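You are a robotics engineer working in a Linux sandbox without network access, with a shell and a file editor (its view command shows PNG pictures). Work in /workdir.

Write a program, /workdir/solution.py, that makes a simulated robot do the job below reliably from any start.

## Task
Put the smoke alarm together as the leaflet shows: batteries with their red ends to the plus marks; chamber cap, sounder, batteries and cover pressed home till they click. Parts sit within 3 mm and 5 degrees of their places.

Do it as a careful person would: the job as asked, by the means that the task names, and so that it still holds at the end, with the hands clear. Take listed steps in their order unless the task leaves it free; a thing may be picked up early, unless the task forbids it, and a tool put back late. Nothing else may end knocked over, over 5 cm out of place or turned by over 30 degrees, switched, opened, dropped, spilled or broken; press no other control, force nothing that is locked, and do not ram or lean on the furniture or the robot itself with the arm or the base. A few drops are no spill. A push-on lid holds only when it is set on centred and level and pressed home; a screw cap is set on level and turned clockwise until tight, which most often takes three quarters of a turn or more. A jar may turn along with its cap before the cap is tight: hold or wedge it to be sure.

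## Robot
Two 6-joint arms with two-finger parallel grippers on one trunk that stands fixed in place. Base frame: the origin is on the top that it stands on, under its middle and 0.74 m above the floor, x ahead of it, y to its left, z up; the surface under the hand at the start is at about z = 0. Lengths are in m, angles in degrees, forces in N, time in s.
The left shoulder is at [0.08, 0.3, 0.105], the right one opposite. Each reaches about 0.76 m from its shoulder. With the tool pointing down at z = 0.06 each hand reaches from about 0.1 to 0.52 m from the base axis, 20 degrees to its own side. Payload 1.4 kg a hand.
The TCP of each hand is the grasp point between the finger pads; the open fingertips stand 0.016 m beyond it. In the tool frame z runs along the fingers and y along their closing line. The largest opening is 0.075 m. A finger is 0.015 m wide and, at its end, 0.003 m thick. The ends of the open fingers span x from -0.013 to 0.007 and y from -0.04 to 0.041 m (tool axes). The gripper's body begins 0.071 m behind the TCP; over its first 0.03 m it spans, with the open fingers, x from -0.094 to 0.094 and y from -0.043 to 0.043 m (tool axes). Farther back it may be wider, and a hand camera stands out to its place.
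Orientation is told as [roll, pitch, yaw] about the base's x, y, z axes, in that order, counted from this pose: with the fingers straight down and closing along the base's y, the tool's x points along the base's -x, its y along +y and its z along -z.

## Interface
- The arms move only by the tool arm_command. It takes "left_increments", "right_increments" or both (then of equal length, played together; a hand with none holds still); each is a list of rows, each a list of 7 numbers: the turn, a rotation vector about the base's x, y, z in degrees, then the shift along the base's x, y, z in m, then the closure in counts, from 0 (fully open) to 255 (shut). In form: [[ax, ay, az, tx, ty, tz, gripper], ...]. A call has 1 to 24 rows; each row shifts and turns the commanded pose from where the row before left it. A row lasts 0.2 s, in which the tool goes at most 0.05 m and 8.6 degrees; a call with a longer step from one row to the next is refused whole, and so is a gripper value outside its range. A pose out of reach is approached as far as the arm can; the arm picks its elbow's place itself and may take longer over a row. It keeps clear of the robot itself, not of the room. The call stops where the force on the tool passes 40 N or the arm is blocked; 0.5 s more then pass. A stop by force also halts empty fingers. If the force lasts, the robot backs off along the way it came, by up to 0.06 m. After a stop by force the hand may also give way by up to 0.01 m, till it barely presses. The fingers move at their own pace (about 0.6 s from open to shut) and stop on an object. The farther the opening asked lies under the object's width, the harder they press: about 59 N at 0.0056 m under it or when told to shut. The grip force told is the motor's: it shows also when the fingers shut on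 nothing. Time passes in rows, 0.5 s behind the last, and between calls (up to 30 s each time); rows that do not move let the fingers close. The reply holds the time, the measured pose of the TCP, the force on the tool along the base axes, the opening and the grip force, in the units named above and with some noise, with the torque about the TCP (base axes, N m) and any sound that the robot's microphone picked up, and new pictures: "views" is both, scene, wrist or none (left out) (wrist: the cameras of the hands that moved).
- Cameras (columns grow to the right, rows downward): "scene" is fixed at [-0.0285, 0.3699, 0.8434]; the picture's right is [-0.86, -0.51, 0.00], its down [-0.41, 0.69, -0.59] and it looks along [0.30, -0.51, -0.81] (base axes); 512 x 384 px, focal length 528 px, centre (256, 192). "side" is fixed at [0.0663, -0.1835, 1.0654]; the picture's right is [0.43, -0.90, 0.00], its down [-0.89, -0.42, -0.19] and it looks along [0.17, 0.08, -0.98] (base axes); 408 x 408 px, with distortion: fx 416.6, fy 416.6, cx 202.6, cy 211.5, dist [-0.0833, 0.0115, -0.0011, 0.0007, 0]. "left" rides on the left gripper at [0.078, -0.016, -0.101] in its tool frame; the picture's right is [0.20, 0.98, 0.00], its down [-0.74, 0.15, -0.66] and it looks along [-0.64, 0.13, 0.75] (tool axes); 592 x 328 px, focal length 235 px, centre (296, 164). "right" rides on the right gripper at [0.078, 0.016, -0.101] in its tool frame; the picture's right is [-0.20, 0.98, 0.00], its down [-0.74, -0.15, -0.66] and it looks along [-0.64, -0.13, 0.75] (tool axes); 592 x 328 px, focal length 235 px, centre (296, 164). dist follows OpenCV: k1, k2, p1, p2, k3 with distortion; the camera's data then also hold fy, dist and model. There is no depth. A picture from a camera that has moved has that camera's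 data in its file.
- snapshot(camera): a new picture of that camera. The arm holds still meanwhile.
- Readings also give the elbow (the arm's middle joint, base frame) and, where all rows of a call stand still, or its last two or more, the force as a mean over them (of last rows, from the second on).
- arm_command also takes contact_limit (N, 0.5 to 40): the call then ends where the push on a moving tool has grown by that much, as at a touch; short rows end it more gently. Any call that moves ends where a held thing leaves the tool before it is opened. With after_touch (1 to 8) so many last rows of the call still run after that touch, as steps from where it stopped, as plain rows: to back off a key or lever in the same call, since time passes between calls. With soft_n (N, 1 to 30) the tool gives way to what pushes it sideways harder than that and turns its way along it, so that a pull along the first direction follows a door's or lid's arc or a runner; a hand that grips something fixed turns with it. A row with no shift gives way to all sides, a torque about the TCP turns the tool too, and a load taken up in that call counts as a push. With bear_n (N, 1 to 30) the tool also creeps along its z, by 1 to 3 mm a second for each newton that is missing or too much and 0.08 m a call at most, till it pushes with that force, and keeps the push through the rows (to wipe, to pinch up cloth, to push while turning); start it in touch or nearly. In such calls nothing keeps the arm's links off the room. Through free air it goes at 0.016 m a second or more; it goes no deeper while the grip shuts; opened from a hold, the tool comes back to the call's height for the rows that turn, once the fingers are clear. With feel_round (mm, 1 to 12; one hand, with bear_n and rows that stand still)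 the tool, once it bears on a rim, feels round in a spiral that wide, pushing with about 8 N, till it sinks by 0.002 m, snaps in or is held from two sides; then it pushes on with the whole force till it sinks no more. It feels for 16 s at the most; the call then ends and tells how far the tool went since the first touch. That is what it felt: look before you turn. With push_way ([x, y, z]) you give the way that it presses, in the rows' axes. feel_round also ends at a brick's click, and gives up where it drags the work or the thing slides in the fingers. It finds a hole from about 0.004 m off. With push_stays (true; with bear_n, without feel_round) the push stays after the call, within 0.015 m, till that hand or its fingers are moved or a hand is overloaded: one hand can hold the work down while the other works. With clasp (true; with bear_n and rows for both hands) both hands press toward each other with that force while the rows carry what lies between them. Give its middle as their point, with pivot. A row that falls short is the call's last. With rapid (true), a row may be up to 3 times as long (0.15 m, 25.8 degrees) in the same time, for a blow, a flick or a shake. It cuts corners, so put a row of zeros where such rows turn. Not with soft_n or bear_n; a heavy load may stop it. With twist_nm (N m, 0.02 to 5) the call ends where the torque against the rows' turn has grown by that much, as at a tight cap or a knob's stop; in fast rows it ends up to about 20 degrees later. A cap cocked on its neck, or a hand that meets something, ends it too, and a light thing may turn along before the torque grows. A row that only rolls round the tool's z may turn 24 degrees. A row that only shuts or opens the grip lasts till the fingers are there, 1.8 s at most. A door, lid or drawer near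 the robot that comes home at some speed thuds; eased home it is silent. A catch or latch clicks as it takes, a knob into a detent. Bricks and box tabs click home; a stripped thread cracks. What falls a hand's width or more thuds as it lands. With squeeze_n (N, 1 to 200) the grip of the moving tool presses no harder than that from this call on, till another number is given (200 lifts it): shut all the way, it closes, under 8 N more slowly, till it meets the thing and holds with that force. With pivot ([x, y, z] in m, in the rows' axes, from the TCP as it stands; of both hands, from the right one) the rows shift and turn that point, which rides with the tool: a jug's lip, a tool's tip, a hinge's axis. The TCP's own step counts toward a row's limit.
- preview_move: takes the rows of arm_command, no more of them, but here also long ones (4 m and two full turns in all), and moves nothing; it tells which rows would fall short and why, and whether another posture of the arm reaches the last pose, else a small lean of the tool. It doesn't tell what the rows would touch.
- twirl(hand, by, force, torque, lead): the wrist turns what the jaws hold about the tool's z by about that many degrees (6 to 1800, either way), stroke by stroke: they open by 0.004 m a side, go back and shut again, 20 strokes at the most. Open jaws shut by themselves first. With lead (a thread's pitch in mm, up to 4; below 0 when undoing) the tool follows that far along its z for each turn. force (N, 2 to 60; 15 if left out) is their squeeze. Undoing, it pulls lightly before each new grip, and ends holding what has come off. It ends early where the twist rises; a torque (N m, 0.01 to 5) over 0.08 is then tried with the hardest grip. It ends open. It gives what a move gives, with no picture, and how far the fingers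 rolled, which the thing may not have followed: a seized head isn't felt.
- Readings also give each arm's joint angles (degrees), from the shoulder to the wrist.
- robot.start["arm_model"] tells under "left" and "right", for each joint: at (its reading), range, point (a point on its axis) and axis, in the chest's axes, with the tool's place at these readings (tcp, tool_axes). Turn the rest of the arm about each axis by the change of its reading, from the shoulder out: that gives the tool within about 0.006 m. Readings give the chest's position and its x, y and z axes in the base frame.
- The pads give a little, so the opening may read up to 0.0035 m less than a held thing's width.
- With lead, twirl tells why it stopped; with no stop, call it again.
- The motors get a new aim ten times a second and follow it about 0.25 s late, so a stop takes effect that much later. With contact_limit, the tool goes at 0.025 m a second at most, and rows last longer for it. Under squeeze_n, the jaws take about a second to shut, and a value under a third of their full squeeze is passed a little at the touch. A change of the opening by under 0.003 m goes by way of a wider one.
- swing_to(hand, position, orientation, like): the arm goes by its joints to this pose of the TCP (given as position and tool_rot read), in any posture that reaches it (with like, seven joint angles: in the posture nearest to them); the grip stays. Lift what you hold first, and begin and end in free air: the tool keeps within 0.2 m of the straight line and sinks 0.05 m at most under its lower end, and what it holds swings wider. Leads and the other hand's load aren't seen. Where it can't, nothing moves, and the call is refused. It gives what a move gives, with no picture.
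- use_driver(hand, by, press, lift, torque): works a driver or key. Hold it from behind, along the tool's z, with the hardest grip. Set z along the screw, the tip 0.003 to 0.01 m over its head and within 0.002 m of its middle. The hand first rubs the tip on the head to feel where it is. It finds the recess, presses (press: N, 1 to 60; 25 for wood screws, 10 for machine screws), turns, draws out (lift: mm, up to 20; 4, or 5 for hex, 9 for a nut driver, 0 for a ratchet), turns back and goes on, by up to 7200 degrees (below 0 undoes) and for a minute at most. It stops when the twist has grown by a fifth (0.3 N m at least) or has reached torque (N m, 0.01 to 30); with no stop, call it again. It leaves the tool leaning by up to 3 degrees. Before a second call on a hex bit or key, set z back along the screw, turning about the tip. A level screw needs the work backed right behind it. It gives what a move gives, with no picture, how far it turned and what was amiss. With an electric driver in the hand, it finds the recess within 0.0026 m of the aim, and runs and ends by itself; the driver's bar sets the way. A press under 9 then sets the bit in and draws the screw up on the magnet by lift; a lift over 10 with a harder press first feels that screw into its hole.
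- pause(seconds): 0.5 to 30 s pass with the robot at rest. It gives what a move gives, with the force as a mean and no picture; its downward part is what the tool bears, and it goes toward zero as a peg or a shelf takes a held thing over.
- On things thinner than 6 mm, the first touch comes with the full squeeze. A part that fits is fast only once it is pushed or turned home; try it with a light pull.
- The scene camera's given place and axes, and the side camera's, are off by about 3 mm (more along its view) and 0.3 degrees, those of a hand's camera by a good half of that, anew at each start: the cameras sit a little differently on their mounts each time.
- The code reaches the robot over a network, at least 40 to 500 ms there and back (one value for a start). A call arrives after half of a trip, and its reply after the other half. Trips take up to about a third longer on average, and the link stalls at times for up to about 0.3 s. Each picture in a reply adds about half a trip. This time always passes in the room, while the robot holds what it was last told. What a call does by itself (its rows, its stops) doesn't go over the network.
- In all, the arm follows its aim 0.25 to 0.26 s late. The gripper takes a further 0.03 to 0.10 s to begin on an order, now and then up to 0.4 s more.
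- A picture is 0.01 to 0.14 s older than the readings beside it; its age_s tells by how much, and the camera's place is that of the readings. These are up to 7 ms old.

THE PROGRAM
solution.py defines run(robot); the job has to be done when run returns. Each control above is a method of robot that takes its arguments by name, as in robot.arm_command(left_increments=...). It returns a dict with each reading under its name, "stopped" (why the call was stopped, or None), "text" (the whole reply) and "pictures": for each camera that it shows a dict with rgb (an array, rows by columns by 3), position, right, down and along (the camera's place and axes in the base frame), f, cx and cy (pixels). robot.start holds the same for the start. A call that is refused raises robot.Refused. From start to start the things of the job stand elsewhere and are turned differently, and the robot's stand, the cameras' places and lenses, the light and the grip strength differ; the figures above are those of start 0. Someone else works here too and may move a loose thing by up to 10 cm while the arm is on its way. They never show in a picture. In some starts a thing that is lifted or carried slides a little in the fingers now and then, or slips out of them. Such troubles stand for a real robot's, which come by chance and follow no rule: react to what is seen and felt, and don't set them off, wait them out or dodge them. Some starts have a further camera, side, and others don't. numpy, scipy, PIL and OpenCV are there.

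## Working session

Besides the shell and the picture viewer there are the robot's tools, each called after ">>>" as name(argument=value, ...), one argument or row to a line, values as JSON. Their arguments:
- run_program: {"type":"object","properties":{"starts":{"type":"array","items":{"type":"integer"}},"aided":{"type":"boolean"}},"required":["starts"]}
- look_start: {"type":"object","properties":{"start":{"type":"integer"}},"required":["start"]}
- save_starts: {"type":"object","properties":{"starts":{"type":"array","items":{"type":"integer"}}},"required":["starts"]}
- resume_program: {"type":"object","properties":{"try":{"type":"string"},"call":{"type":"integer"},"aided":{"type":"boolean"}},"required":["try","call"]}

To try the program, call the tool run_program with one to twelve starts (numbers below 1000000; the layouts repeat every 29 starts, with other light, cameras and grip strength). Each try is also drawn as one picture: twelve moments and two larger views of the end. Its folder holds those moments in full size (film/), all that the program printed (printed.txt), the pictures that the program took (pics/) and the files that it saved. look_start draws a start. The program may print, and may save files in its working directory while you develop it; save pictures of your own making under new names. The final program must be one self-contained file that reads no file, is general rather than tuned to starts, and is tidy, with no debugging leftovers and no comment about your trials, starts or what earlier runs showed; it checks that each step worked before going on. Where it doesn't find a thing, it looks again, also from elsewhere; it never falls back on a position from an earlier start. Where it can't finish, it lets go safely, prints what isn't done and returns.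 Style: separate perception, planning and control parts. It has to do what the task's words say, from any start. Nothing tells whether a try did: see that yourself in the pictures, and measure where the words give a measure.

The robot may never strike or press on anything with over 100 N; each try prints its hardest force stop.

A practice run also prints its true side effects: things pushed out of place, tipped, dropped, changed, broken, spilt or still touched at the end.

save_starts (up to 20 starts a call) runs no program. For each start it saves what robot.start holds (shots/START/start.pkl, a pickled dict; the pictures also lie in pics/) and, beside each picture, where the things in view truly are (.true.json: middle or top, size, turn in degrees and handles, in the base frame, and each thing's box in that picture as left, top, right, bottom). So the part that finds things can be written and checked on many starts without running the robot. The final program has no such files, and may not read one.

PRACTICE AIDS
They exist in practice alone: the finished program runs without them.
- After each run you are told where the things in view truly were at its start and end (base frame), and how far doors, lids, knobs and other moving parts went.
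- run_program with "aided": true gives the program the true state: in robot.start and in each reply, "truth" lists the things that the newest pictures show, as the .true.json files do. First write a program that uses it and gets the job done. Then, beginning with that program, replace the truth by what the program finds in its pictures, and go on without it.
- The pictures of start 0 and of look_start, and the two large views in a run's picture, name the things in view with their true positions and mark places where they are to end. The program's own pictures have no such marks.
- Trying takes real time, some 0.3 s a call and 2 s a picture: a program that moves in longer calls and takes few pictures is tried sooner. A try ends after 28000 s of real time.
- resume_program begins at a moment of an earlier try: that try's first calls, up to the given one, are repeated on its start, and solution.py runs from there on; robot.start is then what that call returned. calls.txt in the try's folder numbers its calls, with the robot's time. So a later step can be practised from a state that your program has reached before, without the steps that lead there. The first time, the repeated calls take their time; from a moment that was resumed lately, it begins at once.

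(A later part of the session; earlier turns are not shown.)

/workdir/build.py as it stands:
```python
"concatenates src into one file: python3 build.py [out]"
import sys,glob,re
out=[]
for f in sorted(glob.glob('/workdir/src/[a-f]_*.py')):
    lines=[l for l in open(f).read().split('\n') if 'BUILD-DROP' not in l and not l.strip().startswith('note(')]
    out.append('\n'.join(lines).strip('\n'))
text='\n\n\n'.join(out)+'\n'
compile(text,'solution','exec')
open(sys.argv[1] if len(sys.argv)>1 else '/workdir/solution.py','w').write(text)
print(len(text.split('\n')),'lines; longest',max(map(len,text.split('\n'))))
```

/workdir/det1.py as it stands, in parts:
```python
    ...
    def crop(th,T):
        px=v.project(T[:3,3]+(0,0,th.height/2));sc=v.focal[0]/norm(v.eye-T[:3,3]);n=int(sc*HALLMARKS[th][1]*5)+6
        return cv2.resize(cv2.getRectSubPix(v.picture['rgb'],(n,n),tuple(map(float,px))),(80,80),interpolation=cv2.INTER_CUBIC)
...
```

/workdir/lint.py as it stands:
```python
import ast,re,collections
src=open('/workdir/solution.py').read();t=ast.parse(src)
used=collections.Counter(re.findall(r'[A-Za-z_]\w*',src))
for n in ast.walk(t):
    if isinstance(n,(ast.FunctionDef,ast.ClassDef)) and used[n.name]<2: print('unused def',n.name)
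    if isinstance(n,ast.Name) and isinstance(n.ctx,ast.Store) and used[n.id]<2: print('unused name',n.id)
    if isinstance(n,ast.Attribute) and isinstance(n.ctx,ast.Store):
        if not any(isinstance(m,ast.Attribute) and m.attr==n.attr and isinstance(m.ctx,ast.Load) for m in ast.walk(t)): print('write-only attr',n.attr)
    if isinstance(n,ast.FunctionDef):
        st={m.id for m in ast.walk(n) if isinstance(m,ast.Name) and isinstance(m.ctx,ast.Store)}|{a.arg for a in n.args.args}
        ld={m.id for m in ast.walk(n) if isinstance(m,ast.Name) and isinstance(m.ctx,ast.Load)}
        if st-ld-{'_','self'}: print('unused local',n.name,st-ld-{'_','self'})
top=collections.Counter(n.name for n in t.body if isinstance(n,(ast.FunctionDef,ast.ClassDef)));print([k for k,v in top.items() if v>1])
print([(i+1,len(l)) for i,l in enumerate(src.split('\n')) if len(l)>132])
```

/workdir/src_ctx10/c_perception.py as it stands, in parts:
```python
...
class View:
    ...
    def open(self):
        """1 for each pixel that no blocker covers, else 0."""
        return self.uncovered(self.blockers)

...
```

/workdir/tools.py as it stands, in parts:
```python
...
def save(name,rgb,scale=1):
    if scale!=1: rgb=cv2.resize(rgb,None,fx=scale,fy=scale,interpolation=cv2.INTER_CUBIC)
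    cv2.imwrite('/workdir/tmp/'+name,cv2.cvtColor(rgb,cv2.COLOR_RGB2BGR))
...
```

```bash
cd /workdir && python3 build.py && python3 lint.py; cmp solution.py tmp/built_v4.py && echo same_as_v4; diff tmp/built_v3.py solution.py; rm -rf src_ctx11; cp -r src src_ctx11
```

```text
2027 lines; longest 131
unused local fingers_outline {'eye'}
unused local leaflet_outline {'eye'}
unused def run
[]
[]
same_as_v4
441c441
<     it may come to rest when it has found its way in.
---
>     it may come to rest when it has found its way in; bedding: the push that sets it level after its click.
444c444
<     def __init__(self, name, solids, outline, grips, lead_in, catch, clicks=False, round=True):
---
>     def __init__(self, name, solids, outline, grips, lead_in, catch, clicks=False, bedding=0, round=True):
446c446
<         self.grips, self.lead_in, self.catch, self.clicks = grips, lead_in, catch, clicks
---
>         self.grips, self.lead_in, self.catch, self.clicks, self.bedding = grips, lead_in, catch, clicks, bedding
528c528
<                lead_in=15, catch=9, clicks=True, round=False)
---
>                lead_in=15, catch=9, clicks=True, bedding=18, round=False)
1843c1843
<         """Presses ever harder until there has been a click, and then once more; or until the part gives way."""
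---
>         """Presses ever harder until the part has clicked and has then been bedded down, or until it gives way."""
1847c1847
<             if clicked or self.height(arm, seat) < -5:
---
>             if (clicked and force >= arm.item.thing.bedding) or self.height(arm, seat) < -5:
```

>>> run_program(
  starts=[375,376,377,378,379,380,381,382,383,384,385,386],
)

```text
start 375: the program ran to its end; ended at 748 s after 375 calls; force stops 0; side effects: none; picture: runs/044_start375/film.png
truly, at the start (base frame, m): circuit board middle [0.131, 0.013, 0.013], turned 37.0 degrees; insect screen middle [0.124, 0.155, 0.005], turned 37.0 degrees; red test plunger middle [0.483, -0.114, 0.022], turned 115.0 degrees; chamber cap middle [0.393, 0.068, 0.006], turned -75.0 degrees; sounder middle [0.344, 0.005, 0.008], turned 21.0 degrees; blue battery middle [0.453, -0.271, 0.007], turned 96.0 degrees; blue battery middle [0.161, -0.226, 0.007], turned 51.0 degrees; alarm cover middle [0.417, -0.421, 0.027], turned -91.0 degrees; battery rest middle [0.265, -0.375, 0.006], turned -90.0 degrees; leaflet middle [0.621, -0.228, 0.133], turned -93.0 degrees
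truly, at the end (base frame, m): circuit board middle [0.321, -0.191, 0.043], turned -90.0 degrees; insect screen middle [0.32, -0.223, 0.042], turned -6.0 degrees; red test plunger middle [0.32, -0.191, 0.058], turned 98.0 degrees; chamber cap middle [0.321, -0.223, 0.053], turned 150.0 degrees; sounder middle [0.321, -0.159, 0.04], turned 7.0 degrees; blue battery middle [0.364, -0.19, 0.037], turned -90.0 degrees; blue battery middle [0.276, -0.19, 0.037], turned -90.0 degrees; alarm cover middle [0.32, -0.19, 0.049], turned -15.0 degrees; battery rest middle [0.265, -0.375, 0.006], turned -90.0 degrees; leaflet middle [0.621, -0.228, 0.133], turned -93.0 degrees
Setback: there is no free way for the right arm.
The smoke alarm is assembled.

start 376: the program ran to its end; ended at 646 s after 353 calls; force stops 0; side effects: none; picture: runs/044_start376/film.png
truly, at the start (base frame, m): circuit board middle [0.196, -0.042, 0.013], turned 16.0 degrees; insect screen middle [0.138, -0.236, 0.005], turned -102.0 degrees; red test plunger middle [0.362, -0.018, 0.022], turned 175.0 degrees; chamber cap middle [0.255, 0.137, 0.006], turned 111.0 degrees; sounder middle [0.435, 0.211, 0.008], turned -53.0 degrees; blue battery middle [0.145, -0.387, 0.007], turned -102.0 degrees; blue battery middle [0.448, -0.386, 0.007], turned -101.0 degrees; alarm cover middle [0.243, -0.559, 0.027], turned 81.0 degrees; leaflet middle [0.588, -0.266, 0.133], turned -91.0 degrees; battery rest middle [0.265, -0.375, 0.006], turned -90.0 degrees
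truly, at the end (base frame, m): circuit board middle [0.321, -0.191, 0.043], turned -90.0 degrees; insect screen middle [0.32, -0.223, 0.042], turned -44.0 degrees; red test plunger middle [0.32, -0.191, 0.058], turned -153.0 degrees; chamber cap middle [0.321, -0.223, 0.053], turned 155.0 degrees; sounder middle [0.321, -0.159, 0.04], turned -159.0 degrees; blue battery middle [0.276, -0.19, 0.037], turned -90.0 degrees; blue battery middle [0.364, -0.19, 0.037], turned -91.0 degrees; alarm cover middle [0.32, -0.19, 0.049], turned -159.0 degrees; battery rest middle [0.265, -0.375, 0.006], turned -90.0 degrees; leaflet middle [0.588, -0.266, 0.133], turned -91.0 degrees
Setback: the battery lies otherwise than thought.
The smoke alarm is assembled.

start 377: the program ran to its end; ended at 631 s after 351 calls; force stops 0; side effects: none; picture: runs/044_start377/film.png
truly, at the start (base frame, m): circuit board middle [0.252, -0.23, 0.013], turned 44.0 degrees; insect screen middle [0.095, -0.014, 0.005], turned 168.0 degrees; red test plunger middle [0.225, 0.164, 0.022], turned -65.0 degrees; chamber cap middle [0.202, 0.113, 0.006], turned 44.0 degrees; sounder middle [0.397, 0.027, 0.008], turned -58.0 degrees; blue battery middle [0.286, -0.334, 0.007], turned 104.0 degrees; blue battery middle [0.531, -0.083, 0.007], turned 51.0 degrees; alarm cover middle [0.594, -0.237, 0.027], turned 132.0 degrees; battery rest middle [0.382, -0.219, 0.006], turned -45.0 degrees; leaflet middle [0.529, 0.136, 0.133], turned -46.0 degrees
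truly, at the end (base frame, m): circuit board middle [0.291, -0.049, 0.043], turned -45.0 degrees; insect screen middle [0.314, -0.072, 0.042], turned -163.0 degrees; red test plunger middle [0.29, -0.049, 0.058], turned -64.0 degrees; chamber cap middle [0.313, -0.072, 0.053], turned 119.0 degrees; sounder middle [0.268, -0.026, 0.04], turned 47.0 degrees; blue battery middle [0.321, -0.018, 0.037], turned -46.0 degrees; alarm cover middle [0.29, -0.049, 0.049], turned -123.0 degrees; battery rest middle [0.382, -0.219, 0.006], turned -45.0 degrees; leaflet middle [0.529, 0.136, 0.133], turned -46.0 degrees
Setback: the circuit board is not where it was.
The smoke alarm is assembled.

start 378: the program ran to its end; ended at 650 s after 374 calls; force stops 0; side effects: none; picture: runs/044_start378/film.png
truly, at the start (base frame, m): circuit board middle [0.107, 0.13, 0.013], turned -162.0 degrees; insect screen middle [0.387, 0.087, 0.005], turned 6.0 degrees; red test plunger middle [0.335, 0.31, 0.022], turned -160.0 degrees; chamber cap middle [0.291, 0.112, 0.006], turned -147.0 degrees; sounder middle [0.081, -0.018, 0.008], turned 119.0 degrees; blue battery middle [0.438, -0.081, 0.007], turned -172.0 degrees; blue battery middle [0.135, -0.186, 0.007], turned 51.0 degrees; alarm cover middle [0.494, -0.33, 0.027], turned -163.0 degrees; battery rest middle [0.265, -0.275, 0.006], turned -90.0 degrees; leaflet middle [0.617, -0.011, 0.133], turned -90.0 degrees
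truly, at the end (base frame, m): circuit board middle [0.321, -0.091, 0.043], turned -90.0 degrees; insect screen middle [0.321, -0.123, 0.042], turned -86.0 degrees; red test plunger middle [0.32, -0.091, 0.058], turned 148.0 degrees; chamber cap middle [0.321, -0.123, 0.053], turned -86.0 degrees; sounder middle [0.321, -0.059, 0.04], turned -165.0 degrees; blue battery middle [0.364, -0.09, 0.037], turned -90.0 degrees; blue battery middle [0.276, -0.09, 0.037], turned -90.0 degrees; alarm cover middle [0.32, -0.09, 0.049], turned 168.0 degrees; battery rest middle [0.265, -0.275, 0.006], turned -90.0 degrees
The smoke alarm is assembled.

start 379: the program ran to its end; ended at 686 s after 394 calls; force stops 0; side effects: none; picture: runs/044_start379/film.png
truly, at the start (base frame, m): circuit board middle [0.188, 0.152, 0.013], turned -26.0 degrees; insect screen middle [0.375, 0.058, 0.005], turned -43.0 degrees; red test plunger middle [0.276, 0.25, 0.022], turned -104.0 degrees; chamber cap middle [0.374, 0.156, 0.006], turned 153.0 degrees; sounder middle [0.121, 0.054, 0.008], turned -96.0 degrees; blue battery middle [0.35, -0.262, 0.007], turned 56.0 degrees; blue battery middle [0.126, -0.054, 0.007], turned 177.0 degrees; alarm cover middle [0.362, -0.42, 0.027], turned 162.0 degrees; battery rest middle [0.265, -0.275, 0.006], turned -90.0 degrees; leaflet middle [0.56, -0.079, 0.133], turned -92.0 degrees
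truly, at the end (base frame, m): circuit board middle [0.321, -0.091, 0.043], turned -90.0 degrees; insect screen middle [0.322, -0.123, 0.042], turned 37.0 degrees; red test plunger middle [0.32, -0.09, 0.058], turned -165.0 degrees; chamber cap middle [0.321, -0.123, 0.053], turned -175.0 degrees; sounder middle [0.321, -0.059, 0.04], turned -142.0 degrees; blue battery middle [0.364, -0.09, 0.037], turned -90.0 degrees; blue battery middle [0.276, -0.09, 0.037], turned -90.0 degrees; alarm cover middle [0.32, -0.09, 0.049], turned -122.0 degrees; battery rest middle [0.265, -0.275, 0.006], turned -90.0 degrees
Setback: the insect screen is not where it was.
The smoke alarm is assembled.

start 380: the program ran to its end; ended at 638 s after 383 calls; force stops 0; side effects: none; picture: runs/044_start380/film.png
truly, at the start (base frame, m): circuit board middle [0.294, 0.001, 0.013], turned -66.0 degrees; insect screen middle [0.184, -0.26, 0.005], turned -83.0 degrees; red test plunger middle [0.177, 0.164, 0.022], turned -141.0 degrees; chamber cap middle [0.44, 0.053, 0.006], turned -121.0 degrees; sounder middle [0.452, -0.339, 0.008], turned 1.0 degrees; blue battery middle [0.428, -0.398, 0.007], turned 68.0 degrees; blue battery middle [0.332, -0.425, 0.011], turned 127.0 degrees; alarm cover middle [0.427, -0.658, 0.027], turned -21.0 degrees; battery rest middle [0.317, -0.478, 0.006], turned -78.0 degrees; leaflet middle [0.603, -0.144, 0.133], turned -87.0 degrees
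truly, at the end (base frame, m): circuit board middle [0.321, -0.241, 0.043], turned -90.0 degrees; insect screen middle [0.322, -0.273, 0.042], turned 0.0 degrees; red test plunger middle [0.32, -0.241, 0.058], turned 176.0 degrees; chamber cap middle [0.321, -0.273, 0.053], turned 89.0 degrees; sounder middle [0.321, -0.209, 0.04], turned 92.0 degrees; blue battery middle [0.364, -0.24, 0.037], turned -90.0 degrees; blue battery middle [0.276, -0.24, 0.037], turned -91.0 degrees; alarm cover middle [0.32, -0.24, 0.049], turned -36.0 degrees; battery rest middle [0.309, -0.487, 0.006], turned -75.0 degrees
Setback: the insect screen lies otherwise than thought.
The smoke alarm is assembled.

start 381: the program ran to its end; ended at 543 s after 306 calls; force stops 0; side effects: none; picture: runs/044_start381/film.png
truly, at the start (base frame, m): circuit board middle [0.48, 0.015, 0.013], turned 166.0 degrees; insect screen middle [0.144, -0.084, 0.005], turned -27.0 degrees; red test plunger middle [0.457, -0.073, 0.022], turned 55.0 degrees; chamber cap middle [0.343, 0.083, 0.006], turned -125.0 degrees; sounder middle [0.328, 0.151, 0.008], turned -165.0 degrees; blue battery middle [0.282, -0.044, 0.007], turned 102.0 degrees; blue battery middle [0.126, -0.156, 0.007], turned 21.0 degrees; alarm cover middle [0.379, -0.525, 0.027], turned -91.0 degrees; battery rest middle [0.265, -0.375, 0.006], turned -90.0 degrees; leaflet middle [0.618, -0.268, 0.133], turned -90.0 degrees
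truly, at the end (base frame, m): circuit board middle [0.321, -0.191, 0.043], turned -90.0 degrees; red test plunger middle [0.32, -0.191, 0.058], turned 95.0 degrees; alarm cover middle [0.32, -0.19, 0.049], turned -92.0 degrees; battery rest middle [0.265, -0.375, 0.006], turned -90.0 degrees; leaflet middle [0.618, -0.268, 0.133], turned -90.0 degrees
Setback: the battery lies otherwise than thought.
The smoke alarm is assembled.

start 382: the program ran to its end; ended at 620 s after 356 calls; force stops 0; side effects: none; picture: runs/044_start382/film.png
truly, at the start (base frame, m): circuit board middle [0.247, 0.485, 0.013], turned -113.0 degrees; insect screen middle [0.407, 0.461, 0.005], turned 108.0 degrees; red test plunger middle [0.222, 0.394, 0.022], turned 165.0 degrees; chamber cap middle [0.174, 0.601, 0.006], turned 155.0 degrees; sounder middle [0.34, 0.431, 0.008], turned 67.0 degrees; blue battery middle [0.447, 0.04, 0.007], turned 33.0 degrees; blue battery middle [0.144, 0.204, 0.007], turned 95.0 degrees; alarm cover middle [0.277, -0.177, 0.027], turned -153.0 degrees; battery rest middle [0.265, 0.025, 0.006], turned -90.0 degrees
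truly, at the end (base frame, m): circuit board middle [0.319, 0.21, 0.043], turned -90.0 degrees; insect screen middle [0.318, 0.177, 0.042], turned 30.0 degrees; red test plunger middle [0.32, 0.21, 0.058], turned 46.0 degrees; chamber cap middle [0.319, 0.178, 0.053], turned 50.0 degrees; sounder middle [0.319, 0.242, 0.04], turned 67.0 degrees; blue battery middle [0.364, 0.21, 0.037], turned -90.0 degrees; blue battery middle [0.276, 0.21, 0.037], turned -90.0 degrees; alarm cover middle [0.32, 0.21, 0.049], turned 146.0 degrees; battery rest middle [0.265, 0.025, 0.006], turned -90.0 degrees; white pizza box lid flap middle [0.21, -0.682, 0.002], turned to 0.0 degrees (shut 90.0, open 0.0); leaflet middle [0.592, 0.326, 0.133], turned -96.0 degrees
truly, parts that move: white pizza box lid flap turns from 90 (shut) to 0 (open) degrees: 0 at the start, 0 to 0 on the way, 0 at the end
Setback: the battery lies otherwise than thought.
The smoke alarm is assembled.

start 383: the program ran to its end; ended at 771 s after 442 calls; force stops 0; side effects: none; picture: runs/044_start383/film.png
truly, at the start (base frame, m): circuit board middle [0.27, 0.459, 0.013], turned -135.0 degrees; insect screen middle [0.428, 0.546, 0.005], turned -104.0 degrees; red test plunger middle [0.175, 0.555, 0.022], turned 122.0 degrees; chamber cap middle [0.159, 0.258, 0.006], turned -84.0 degrees; sounder middle [0.161, 0.13, 0.008], turned -7.0 degrees; blue battery middle [0.364, 0.013, 0.013], turned -179.0 degrees; blue battery middle [0.146, -0.088, 0.007], turned -91.0 degrees; alarm cover middle [0.401, -0.19, 0.027], turned -18.0 degrees; leaflet middle [0.587, 0.28, 0.133], turned -78.0 degrees; battery rest middle [0.332, 0.04, 0.006], turned -84.0 degrees
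truly, at the end (base frame, m): circuit board middle [0.32, 0.211, 0.043], turned -90.0 degrees; red test plunger middle [0.32, 0.211, 0.058], turned -45.0 degrees; chamber cap middle [0.32, 0.179, 0.053], turned -129.0 degrees; sounder middle [0.32, 0.243, 0.04], turned 84.0 degrees; blue battery middle [0.364, 0.21, 0.037], turned -89.0 degrees; blue battery middle [0.276, 0.21, 0.038], turned -90.0 degrees; alarm cover middle [0.32, 0.21, 0.049], turned 41.0 degrees; battery rest middle [0.332, 0.04, 0.006], turned -84.0 degrees; white pizza box lid flap middle [0.21, -0.682, 0.002], turned to 0.0 degrees (shut 90.0, open 0.0); leaflet middle [0.587, 0.28, 0.133], turned -78.0 degrees
truly, parts that move: white pizza box lid flap turns from 90 (shut) to 0 (open) degrees: 0 at the start, 0 to 0 on the way, 0 at the end
Setback: the battery does not go in.
Setback: the battery lies otherwise than thought.
The smoke alarm is assembled.

start 384: the program ran to its end; ended at 810 s after 412 calls; force stops 0; side effects: none; picture: runs/044_start384/film.png
truly, at the start (base frame, m): circuit board middle [0.379, 0.615, 0.013], turned -34.0 degrees; insect screen middle [0.345, 0.469, 0.005], turned 16.0 degrees; red test plunger middle [0.208, 0.338, 0.022], turned 128.0 degrees; chamber cap middle [0.57, 0.414, 0.006], turned -90.0 degrees; sounder middle [0.313, 0.402, 0.008], turned -141.0 degrees; blue battery middle [0.098, -0.005, 0.007], turned -140.0 degrees; blue battery middle [0.135, 0.174, 0.007], turned 112.0 degrees; alarm cover middle [0.438, -0.205, 0.027], turned 128.0 degrees; battery rest middle [0.265, 0.025, 0.006], turned -90.0 degrees; white pizza box lid flap middle [0.21, -0.682, 0.002], turned to 0.0 degrees (shut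 90.0, open 0.0)
truly, at the end (base frame, m): circuit board middle [0.319, 0.21, 0.043], turned -90.0 degrees; insect screen middle [0.318, 0.178, 0.042], turned -59.0 degrees; red test plunger middle [0.319, 0.21, 0.058], turned 2.0 degrees; chamber cap middle [0.319, 0.178, 0.053], turned -91.0 degrees; sounder middle [0.319, 0.242, 0.04], turned -127.0 degrees; blue battery middle [0.276, 0.21, 0.037], turned -89.0 degrees; blue battery middle [0.364, 0.21, 0.037], turned -90.0 degrees; alarm cover middle [0.32, 0.21, 0.049], turned 68.0 degrees; battery rest middle [0.265, 0.025, 0.006], turned -90.0 degrees; white pizza box lid flap middle [0.21, -0.682, 0.002], turned to 0.0 degrees (shut 90.0, open 0.0)
truly, parts that move: white pizza box lid flap turns from 90 (shut) to 0 (open) degrees: 0 at the start, 0 to 0 on the way, 0 at the end
Setback: there is no room for the hand at the battery.
The smoke alarm is assembled.

start 385: the program ran to its end; ended at 672 s after 359 calls; force stops 0; side effects: none; picture: runs/044_start385/film.png
truly, at the start (base frame, m): circuit board middle [0.391, 0.221, 0.013], turned -151.0 degrees; insect screen middle [0.433, 0.075, 0.005], turned 120.0 degrees; red test plunger middle [0.22, 0.217, 0.022], turned -91.0 degrees; chamber cap middle [0.326, 0.11, 0.006], turned -139.0 degrees; sounder middle [0.113, -0.036, 0.008], turned 3.0 degrees; blue battery middle [0.444, -0.308, 0.007], turned -124.0 degrees; blue battery middle [0.108, -0.128, 0.007], turned 154.0 degrees; alarm cover middle [0.313, -0.44, 0.027], turned -23.0 degrees; battery rest middle [0.265, -0.275, 0.006], turned -90.0 degrees; leaflet middle [0.6, -0.031, 0.133], turned -95.0 degrees
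truly, at the end (base frame, m): circuit board middle [0.321, -0.091, 0.043], turned -90.0 degrees; insect screen middle [0.321, -0.122, 0.042], turned 136.0 degrees; red test plunger middle [0.32, -0.091, 0.058], turned -136.0 degrees; chamber cap middle [0.321, -0.123, 0.053], turned -64.0 degrees; sounder middle [0.321, -0.059, 0.04], turned -29.0 degrees; blue battery middle [0.364, -0.09, 0.037], turned -91.0 degrees; blue battery middle [0.276, -0.09, 0.037], turned -91.0 degrees; alarm cover middle [0.32, -0.09, 0.049], turned 68.0 degrees; battery rest middle [0.265, -0.275, 0.006], turned -90.0 degrees
The smoke alarm is assembled.

start 386: the program ran to its end; ended at 694 s after 412 calls; force stops 0; side effects: none; picture: runs/044_start386/film.png
truly, at the start (base frame, m): circuit board middle [0.161, 0.153, 0.013], turned -129.0 degrees; insect screen middle [0.295, 0.195, 0.005], turned 163.0 degrees; red test plunger middle [0.249, 0.293, 0.022], turned -24.0 degrees; chamber cap middle [0.397, 0.113, 0.006], turned 151.0 degrees; sounder middle [0.392, -0.249, 0.008], turned 65.0 degrees; blue battery middle [0.442, -0.24, 0.007], turned -104.0 degrees; blue battery middle [0.154, -0.021, 0.007], turned 61.0 degrees; alarm cover middle [0.432, -0.52, 0.027], turned 161.0 degrees; battery rest middle [0.265, -0.275, 0.006], turned -90.0 degrees; leaflet middle [0.591, -0.14, 0.133], turned -89.0 degrees
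truly, at the end (base frame, m): circuit board middle [0.321, -0.091, 0.043], turned -90.0 degrees; insect screen middle [0.321, -0.123, 0.042], turned 104.0 degrees; red test plunger middle [0.32, -0.091, 0.058], turned -120.0 degrees; chamber cap middle [0.321, -0.123, 0.053], turned 137.0 degrees; sounder middle [0.321, -0.059, 0.04], turned 110.0 degrees; blue battery middle [0.364, -0.09, 0.037], turned -91.0 degrees; blue battery middle [0.276, -0.09, 0.037], turned -91.0 degrees; alarm cover middle [0.32, -0.09, 0.049], turned 146.0 degrees; battery rest middle [0.265, -0.275, 0.006], turned -90.0 degrees; leaflet middle [0.591, -0.14, 0.133], turned -89.0 degrees
Setback: the sounder lies otherwise than thought.
The smoke alarm is assembled.
```

```bash
cd /workdir && cmp solution.py tmp/built_v4.py && echo same_as_v4; for s in 377 381 383; do echo == $s; ls runs/044_start$s; ls runs/044_start$s/film; ls runs/044_start$s/pics | grep png | tail -25 | tr '\n' ' '; echo; done; cat blend.py; grep -c . runs/044_start383/calls.txt; head -3 runs/044_start383/calls.txt
```

```text
same_as_v4
== 377
calls.txt
film
film.png
pics
printed.txt
solution.py
00_0s.png
01_26s.png
02_72s.png
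03_100s.png
04_130s.png
05_163s.png
06_206s.png
07_258s.png
08_322s.png
09_430s.png
10_533s.png
11_631s.png
279_right.png 284_right.png 288_right.png 290_right.png 299_right.png 306_right.png 309_right.png 313_right.png 316_right.png 318_right.png 325_right.png 329_right.png 332_right.png 343_right.png 349_right.png 353_right.png 358_right.png 360_right.png 362_right.png 367_right.png 372_right.png 374_right.png 385_right.png 388_right.png 391_right.png 
== 381
calls.txt
film
film.png
pics
printed.txt
solution.py
00_0s.png
01_33s.png
02_75s.png
03_97s.png
04_124s.png
05_156s.png
06_194s.png
07_244s.png
08_302s.png
09_355s.png
10_445s.png
11_543s.png
237_right.png 240_right.png 245_right.png 247_right.png 255_right.png 262_right.png 265_right.png 270_right.png 272_right.png 274_right.png 278_right.png 281_right.png 284_right.png 294_right.png 301_right.png 304_right.png 309_right.png 311_right.png 314_right.png 320_right.png 324_right.png 326_right.png 338_right.png 341_right.png 344_right.png 
== 383
calls.txt
film
film.png
pics
printed.txt
solution.py
00_0s.png
01_26s.png
02_78s.png
03_106s.png
04_132s.png
05_185s.png
06_231s.png
07_326s.png
08_408s.png
09_504s.png
10_697s.png
11_771s.png
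375_left.png 378_left.png 380_left.png 391_left.png 397_left.png 400_left.png 406_right.png 409_right.png 413_right.png 416_right.png 419_right.png 423_right.png 425_right.png 427_right.png 435_right.png 438_right.png 453_left.png 455_left.png 457_left.png 462_left.png 466_left.png 468_left.png 481_left.png 485_left.png 488_left.png 
"blend.py run start...: first frame in red, last in cyan"
import glob,sys,numpy as np
from PIL import Image,ImageDraw
ims=[]
for a in sys.argv[1:]:
    F=sorted(glob.glob(f'/workdir/runs/*_start{a}/film/*'));F=[f for f in F if f.rsplit('/',2)[0]==F[-1].rsplit('/',2)[0]]
    p,q=(np.array(Image.open(f).convert('L')) for f in (F[0],F[-1]))
    im=Image.fromarray(np.dstack([p,q,q])[:,53:587]).resize((400,300));ImageDraw.Draw(im).text((3,3),a,fill=(255,255,0));ims.append(np.array(im))
while len(ims)%4: ims.append(0*ims[0])
Image.fromarray(np.vstack([np.hstack(ims[k:k+4]) for k in range(0,len(ims),4)])).save('/workdir/tmp/a.png')
442
1 2.5 s arm_command
2 5.0 s arm_command
3 5.2 s snapshot
```

View /workdir/runs/044_start383/film.png

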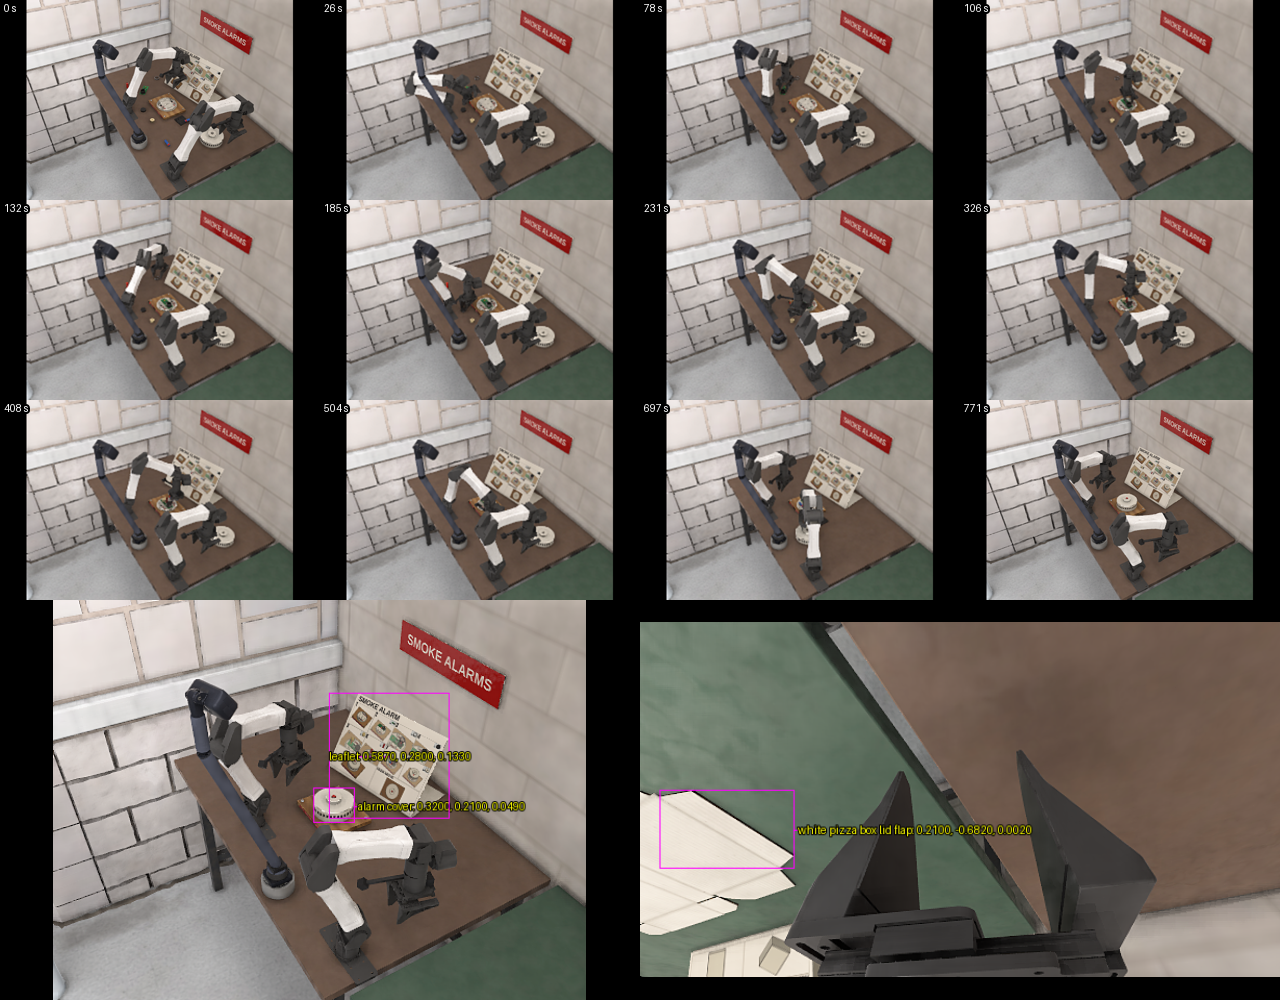

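```bash
cd /workdir && cat runs/044_start383/pics/400_left.json | head -40; cat > inner.py <<'EOF'
"last close view of the open alarm in each try of a run -> tmp/b.png"
import glob,json,sys,numpy as np
from PIL import Image,ImageDraw
ims=[]
for d in sorted(glob.glob(f'/workdir/runs/{sys.argv[1]}_start*')):
    F=sorted((f for f in glob.glob(d+'/pics/*.png') if f.endswith(('left.png','right.png'))),key=lambda f:int(f.split('/')[-1].split('_')[0]))
    best=None
    for f in F[::-1]:
        a=np.array(Image.open(f).convert('RGB')).astype(int)[40:300,150:450]
        blue=((a[...,2]>a[...,0]+35)&(a[...,2]>a[...,1]+15)).sum()
        if blue>1200: best=f;break
    im=Image.open(best).convert('RGB').crop((96,0,496,328));ImageDraw.Draw(im).text((3,3),d[-3:]+' '+best.split('/')[-1],fill=(255,255,0));ims.append(np.array(im))
while len(ims)%4: ims.append(0*ims[0])
Image.fromarray(np.vstack([np.hstack(ims[k:k+4]) for k in range(0,len(ims),4)])).save('/workdir/tmp/b.png')
EOF
python3 inner.py 044; python3 blend.py 375 376 377 378 379 380 381 382 383 384 385 386
```

```text
{"position": [0.2617, 0.3039, 0.1598], "right": [0.9856, 0.1682, -0.0161], "down": [0.1155, -0.6011, 0.7907], "along": [0.1233, -0.7813, -0.6119], "f": 235.2, "cx": 296.0, "cy": 164.0, "age_s": 0.031}
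```

View /workdir/tmp/b.png

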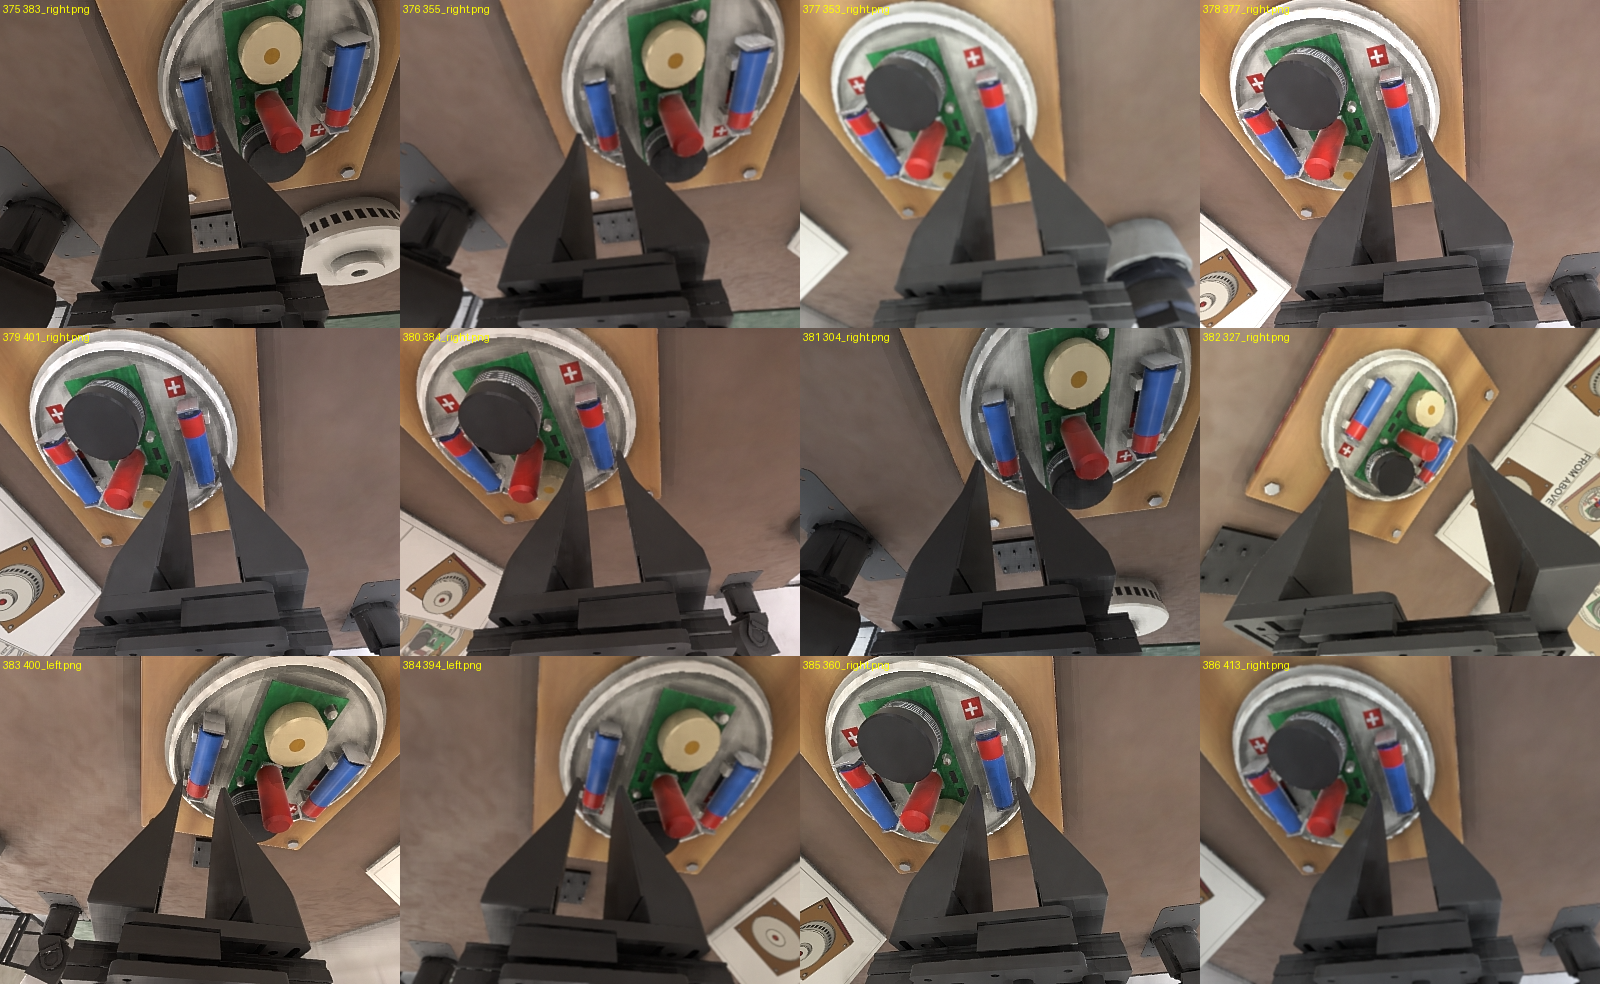

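View /workdir/tmp/a.png

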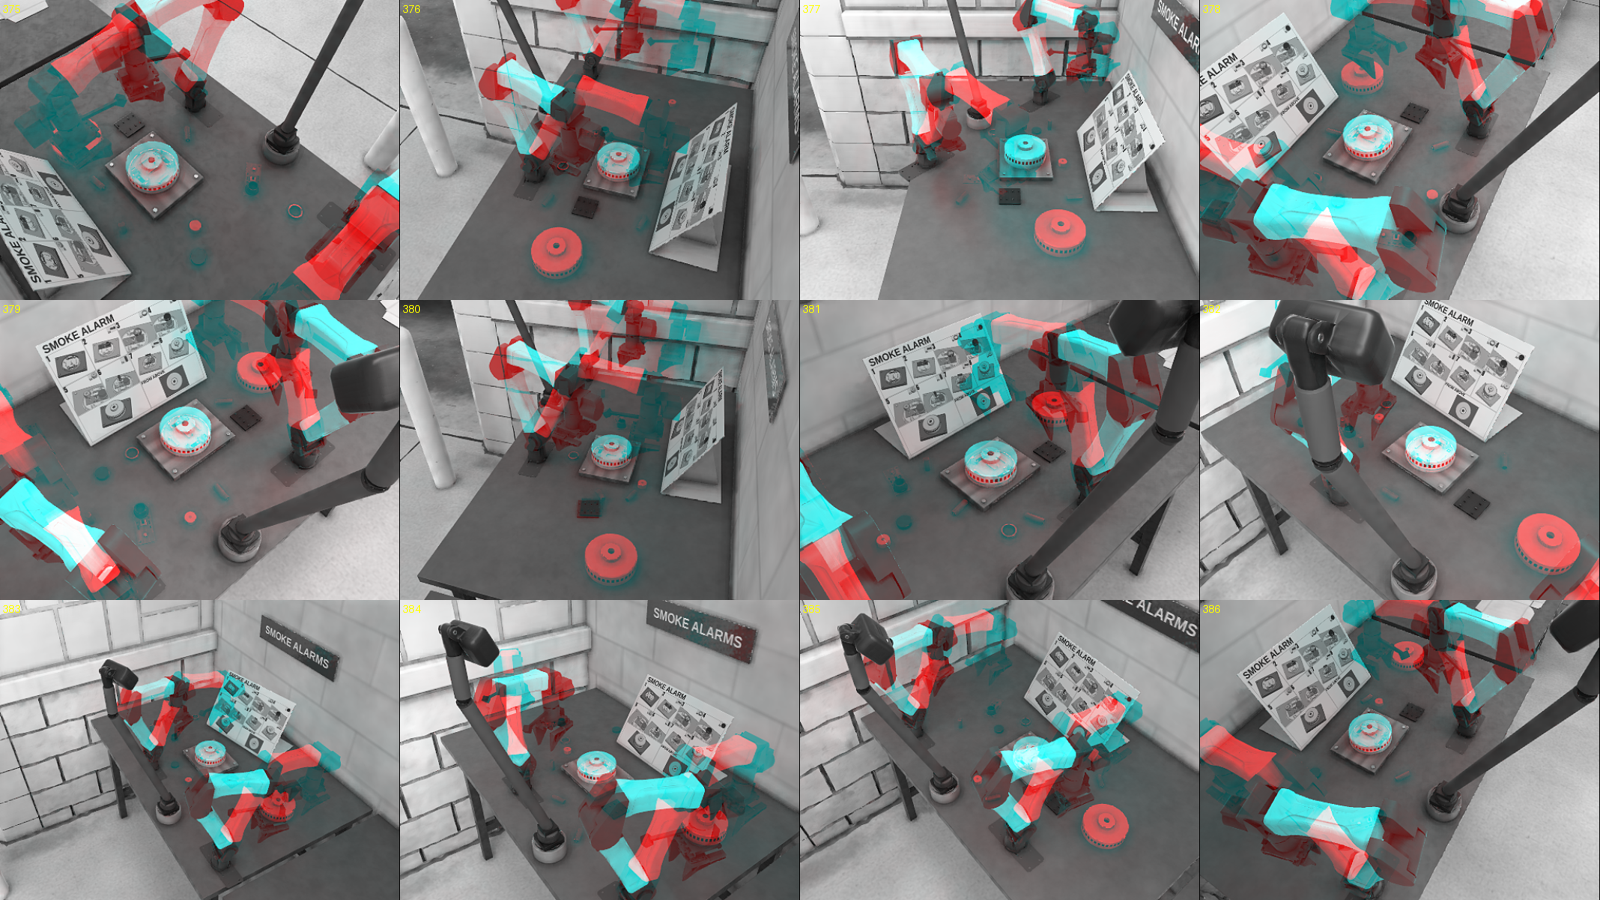

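```bash
cd /workdir && python3 - <<'EOF'
import glob,json,numpy as np
from PIL import Image,ImageDraw
for s in (383,380):
    F=sorted(glob.glob(f'runs/044_start{s}/pics/*.png'),key=lambda f:int(f.split('/')[-1].split('_')[0]))
    print(s,' '.join(f.split('/')[-1][:-4] for f in F if int(f.split('/')[-1].split('_')[0])>190))
F=[f for f in sorted(glob.glob('runs/044_start383/pics/*_left.png')) if 205<int(f.split('/')[-1][:3])<372]
print(len(F))
ims=[]
for f in F[:40]:
    im=Image.open(f).convert('RGB').crop((160,20,430,240)).resize((202,165));ImageDraw.Draw(im).text((3,3),f.split('/')[-1][:3],fill=(255,255,0));ims.append(np.array(im))
while len(ims)%8: ims.append(0*ims[0])
Image.fromarray(np.vstack([np.hstack(ims[k:k+8]) for k in range(0,len(ims),8)])).save('tmp/c.png')
EOF
```

```text
383 192_left 197_left 199_left 207_left 211_left 215_left 217_left 219_left 224_left 228_left 230_left 237_left 239_left 246_left 249_left 256_left 258_left 266_left 268_left 275_left 277_left 285_left 287_left 295_left 297_left 303_left 307_left 321_left 325_left 327_left 329_left 335_left 339_left 341_left 352_left 358_left 361_left 367_left 369_left 371_left 375_left 378_left 380_left 391_left 397_left 400_left 406_right 409_right 413_right 416_right 419_right 423_right 425_right 427_right 435_right 438_right 453_left 455_left 457_left 462_left 466_left 468_left 481_left 485_left 488_left
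380 193_right 196_right 199_right 208_right 212_right 215_right 216_scene 217_side 222_left 226_left 230_left 234_left 237_left 242_left 244_left 246_left 254_left 257_left 273_right 275_right 277_right 281_right 285_right 287_right 294_right 297_right 301_right 304_right 306_right 310_right 314_right 316_right 328_right 334_right 338_right 342_right 344_right 346_right 353_right 358_right 360_right 374_right 381_right 384_right 388_right 390_right 392_right 402_right 405_right 407_right 418_right 421_right 425_right
37
```

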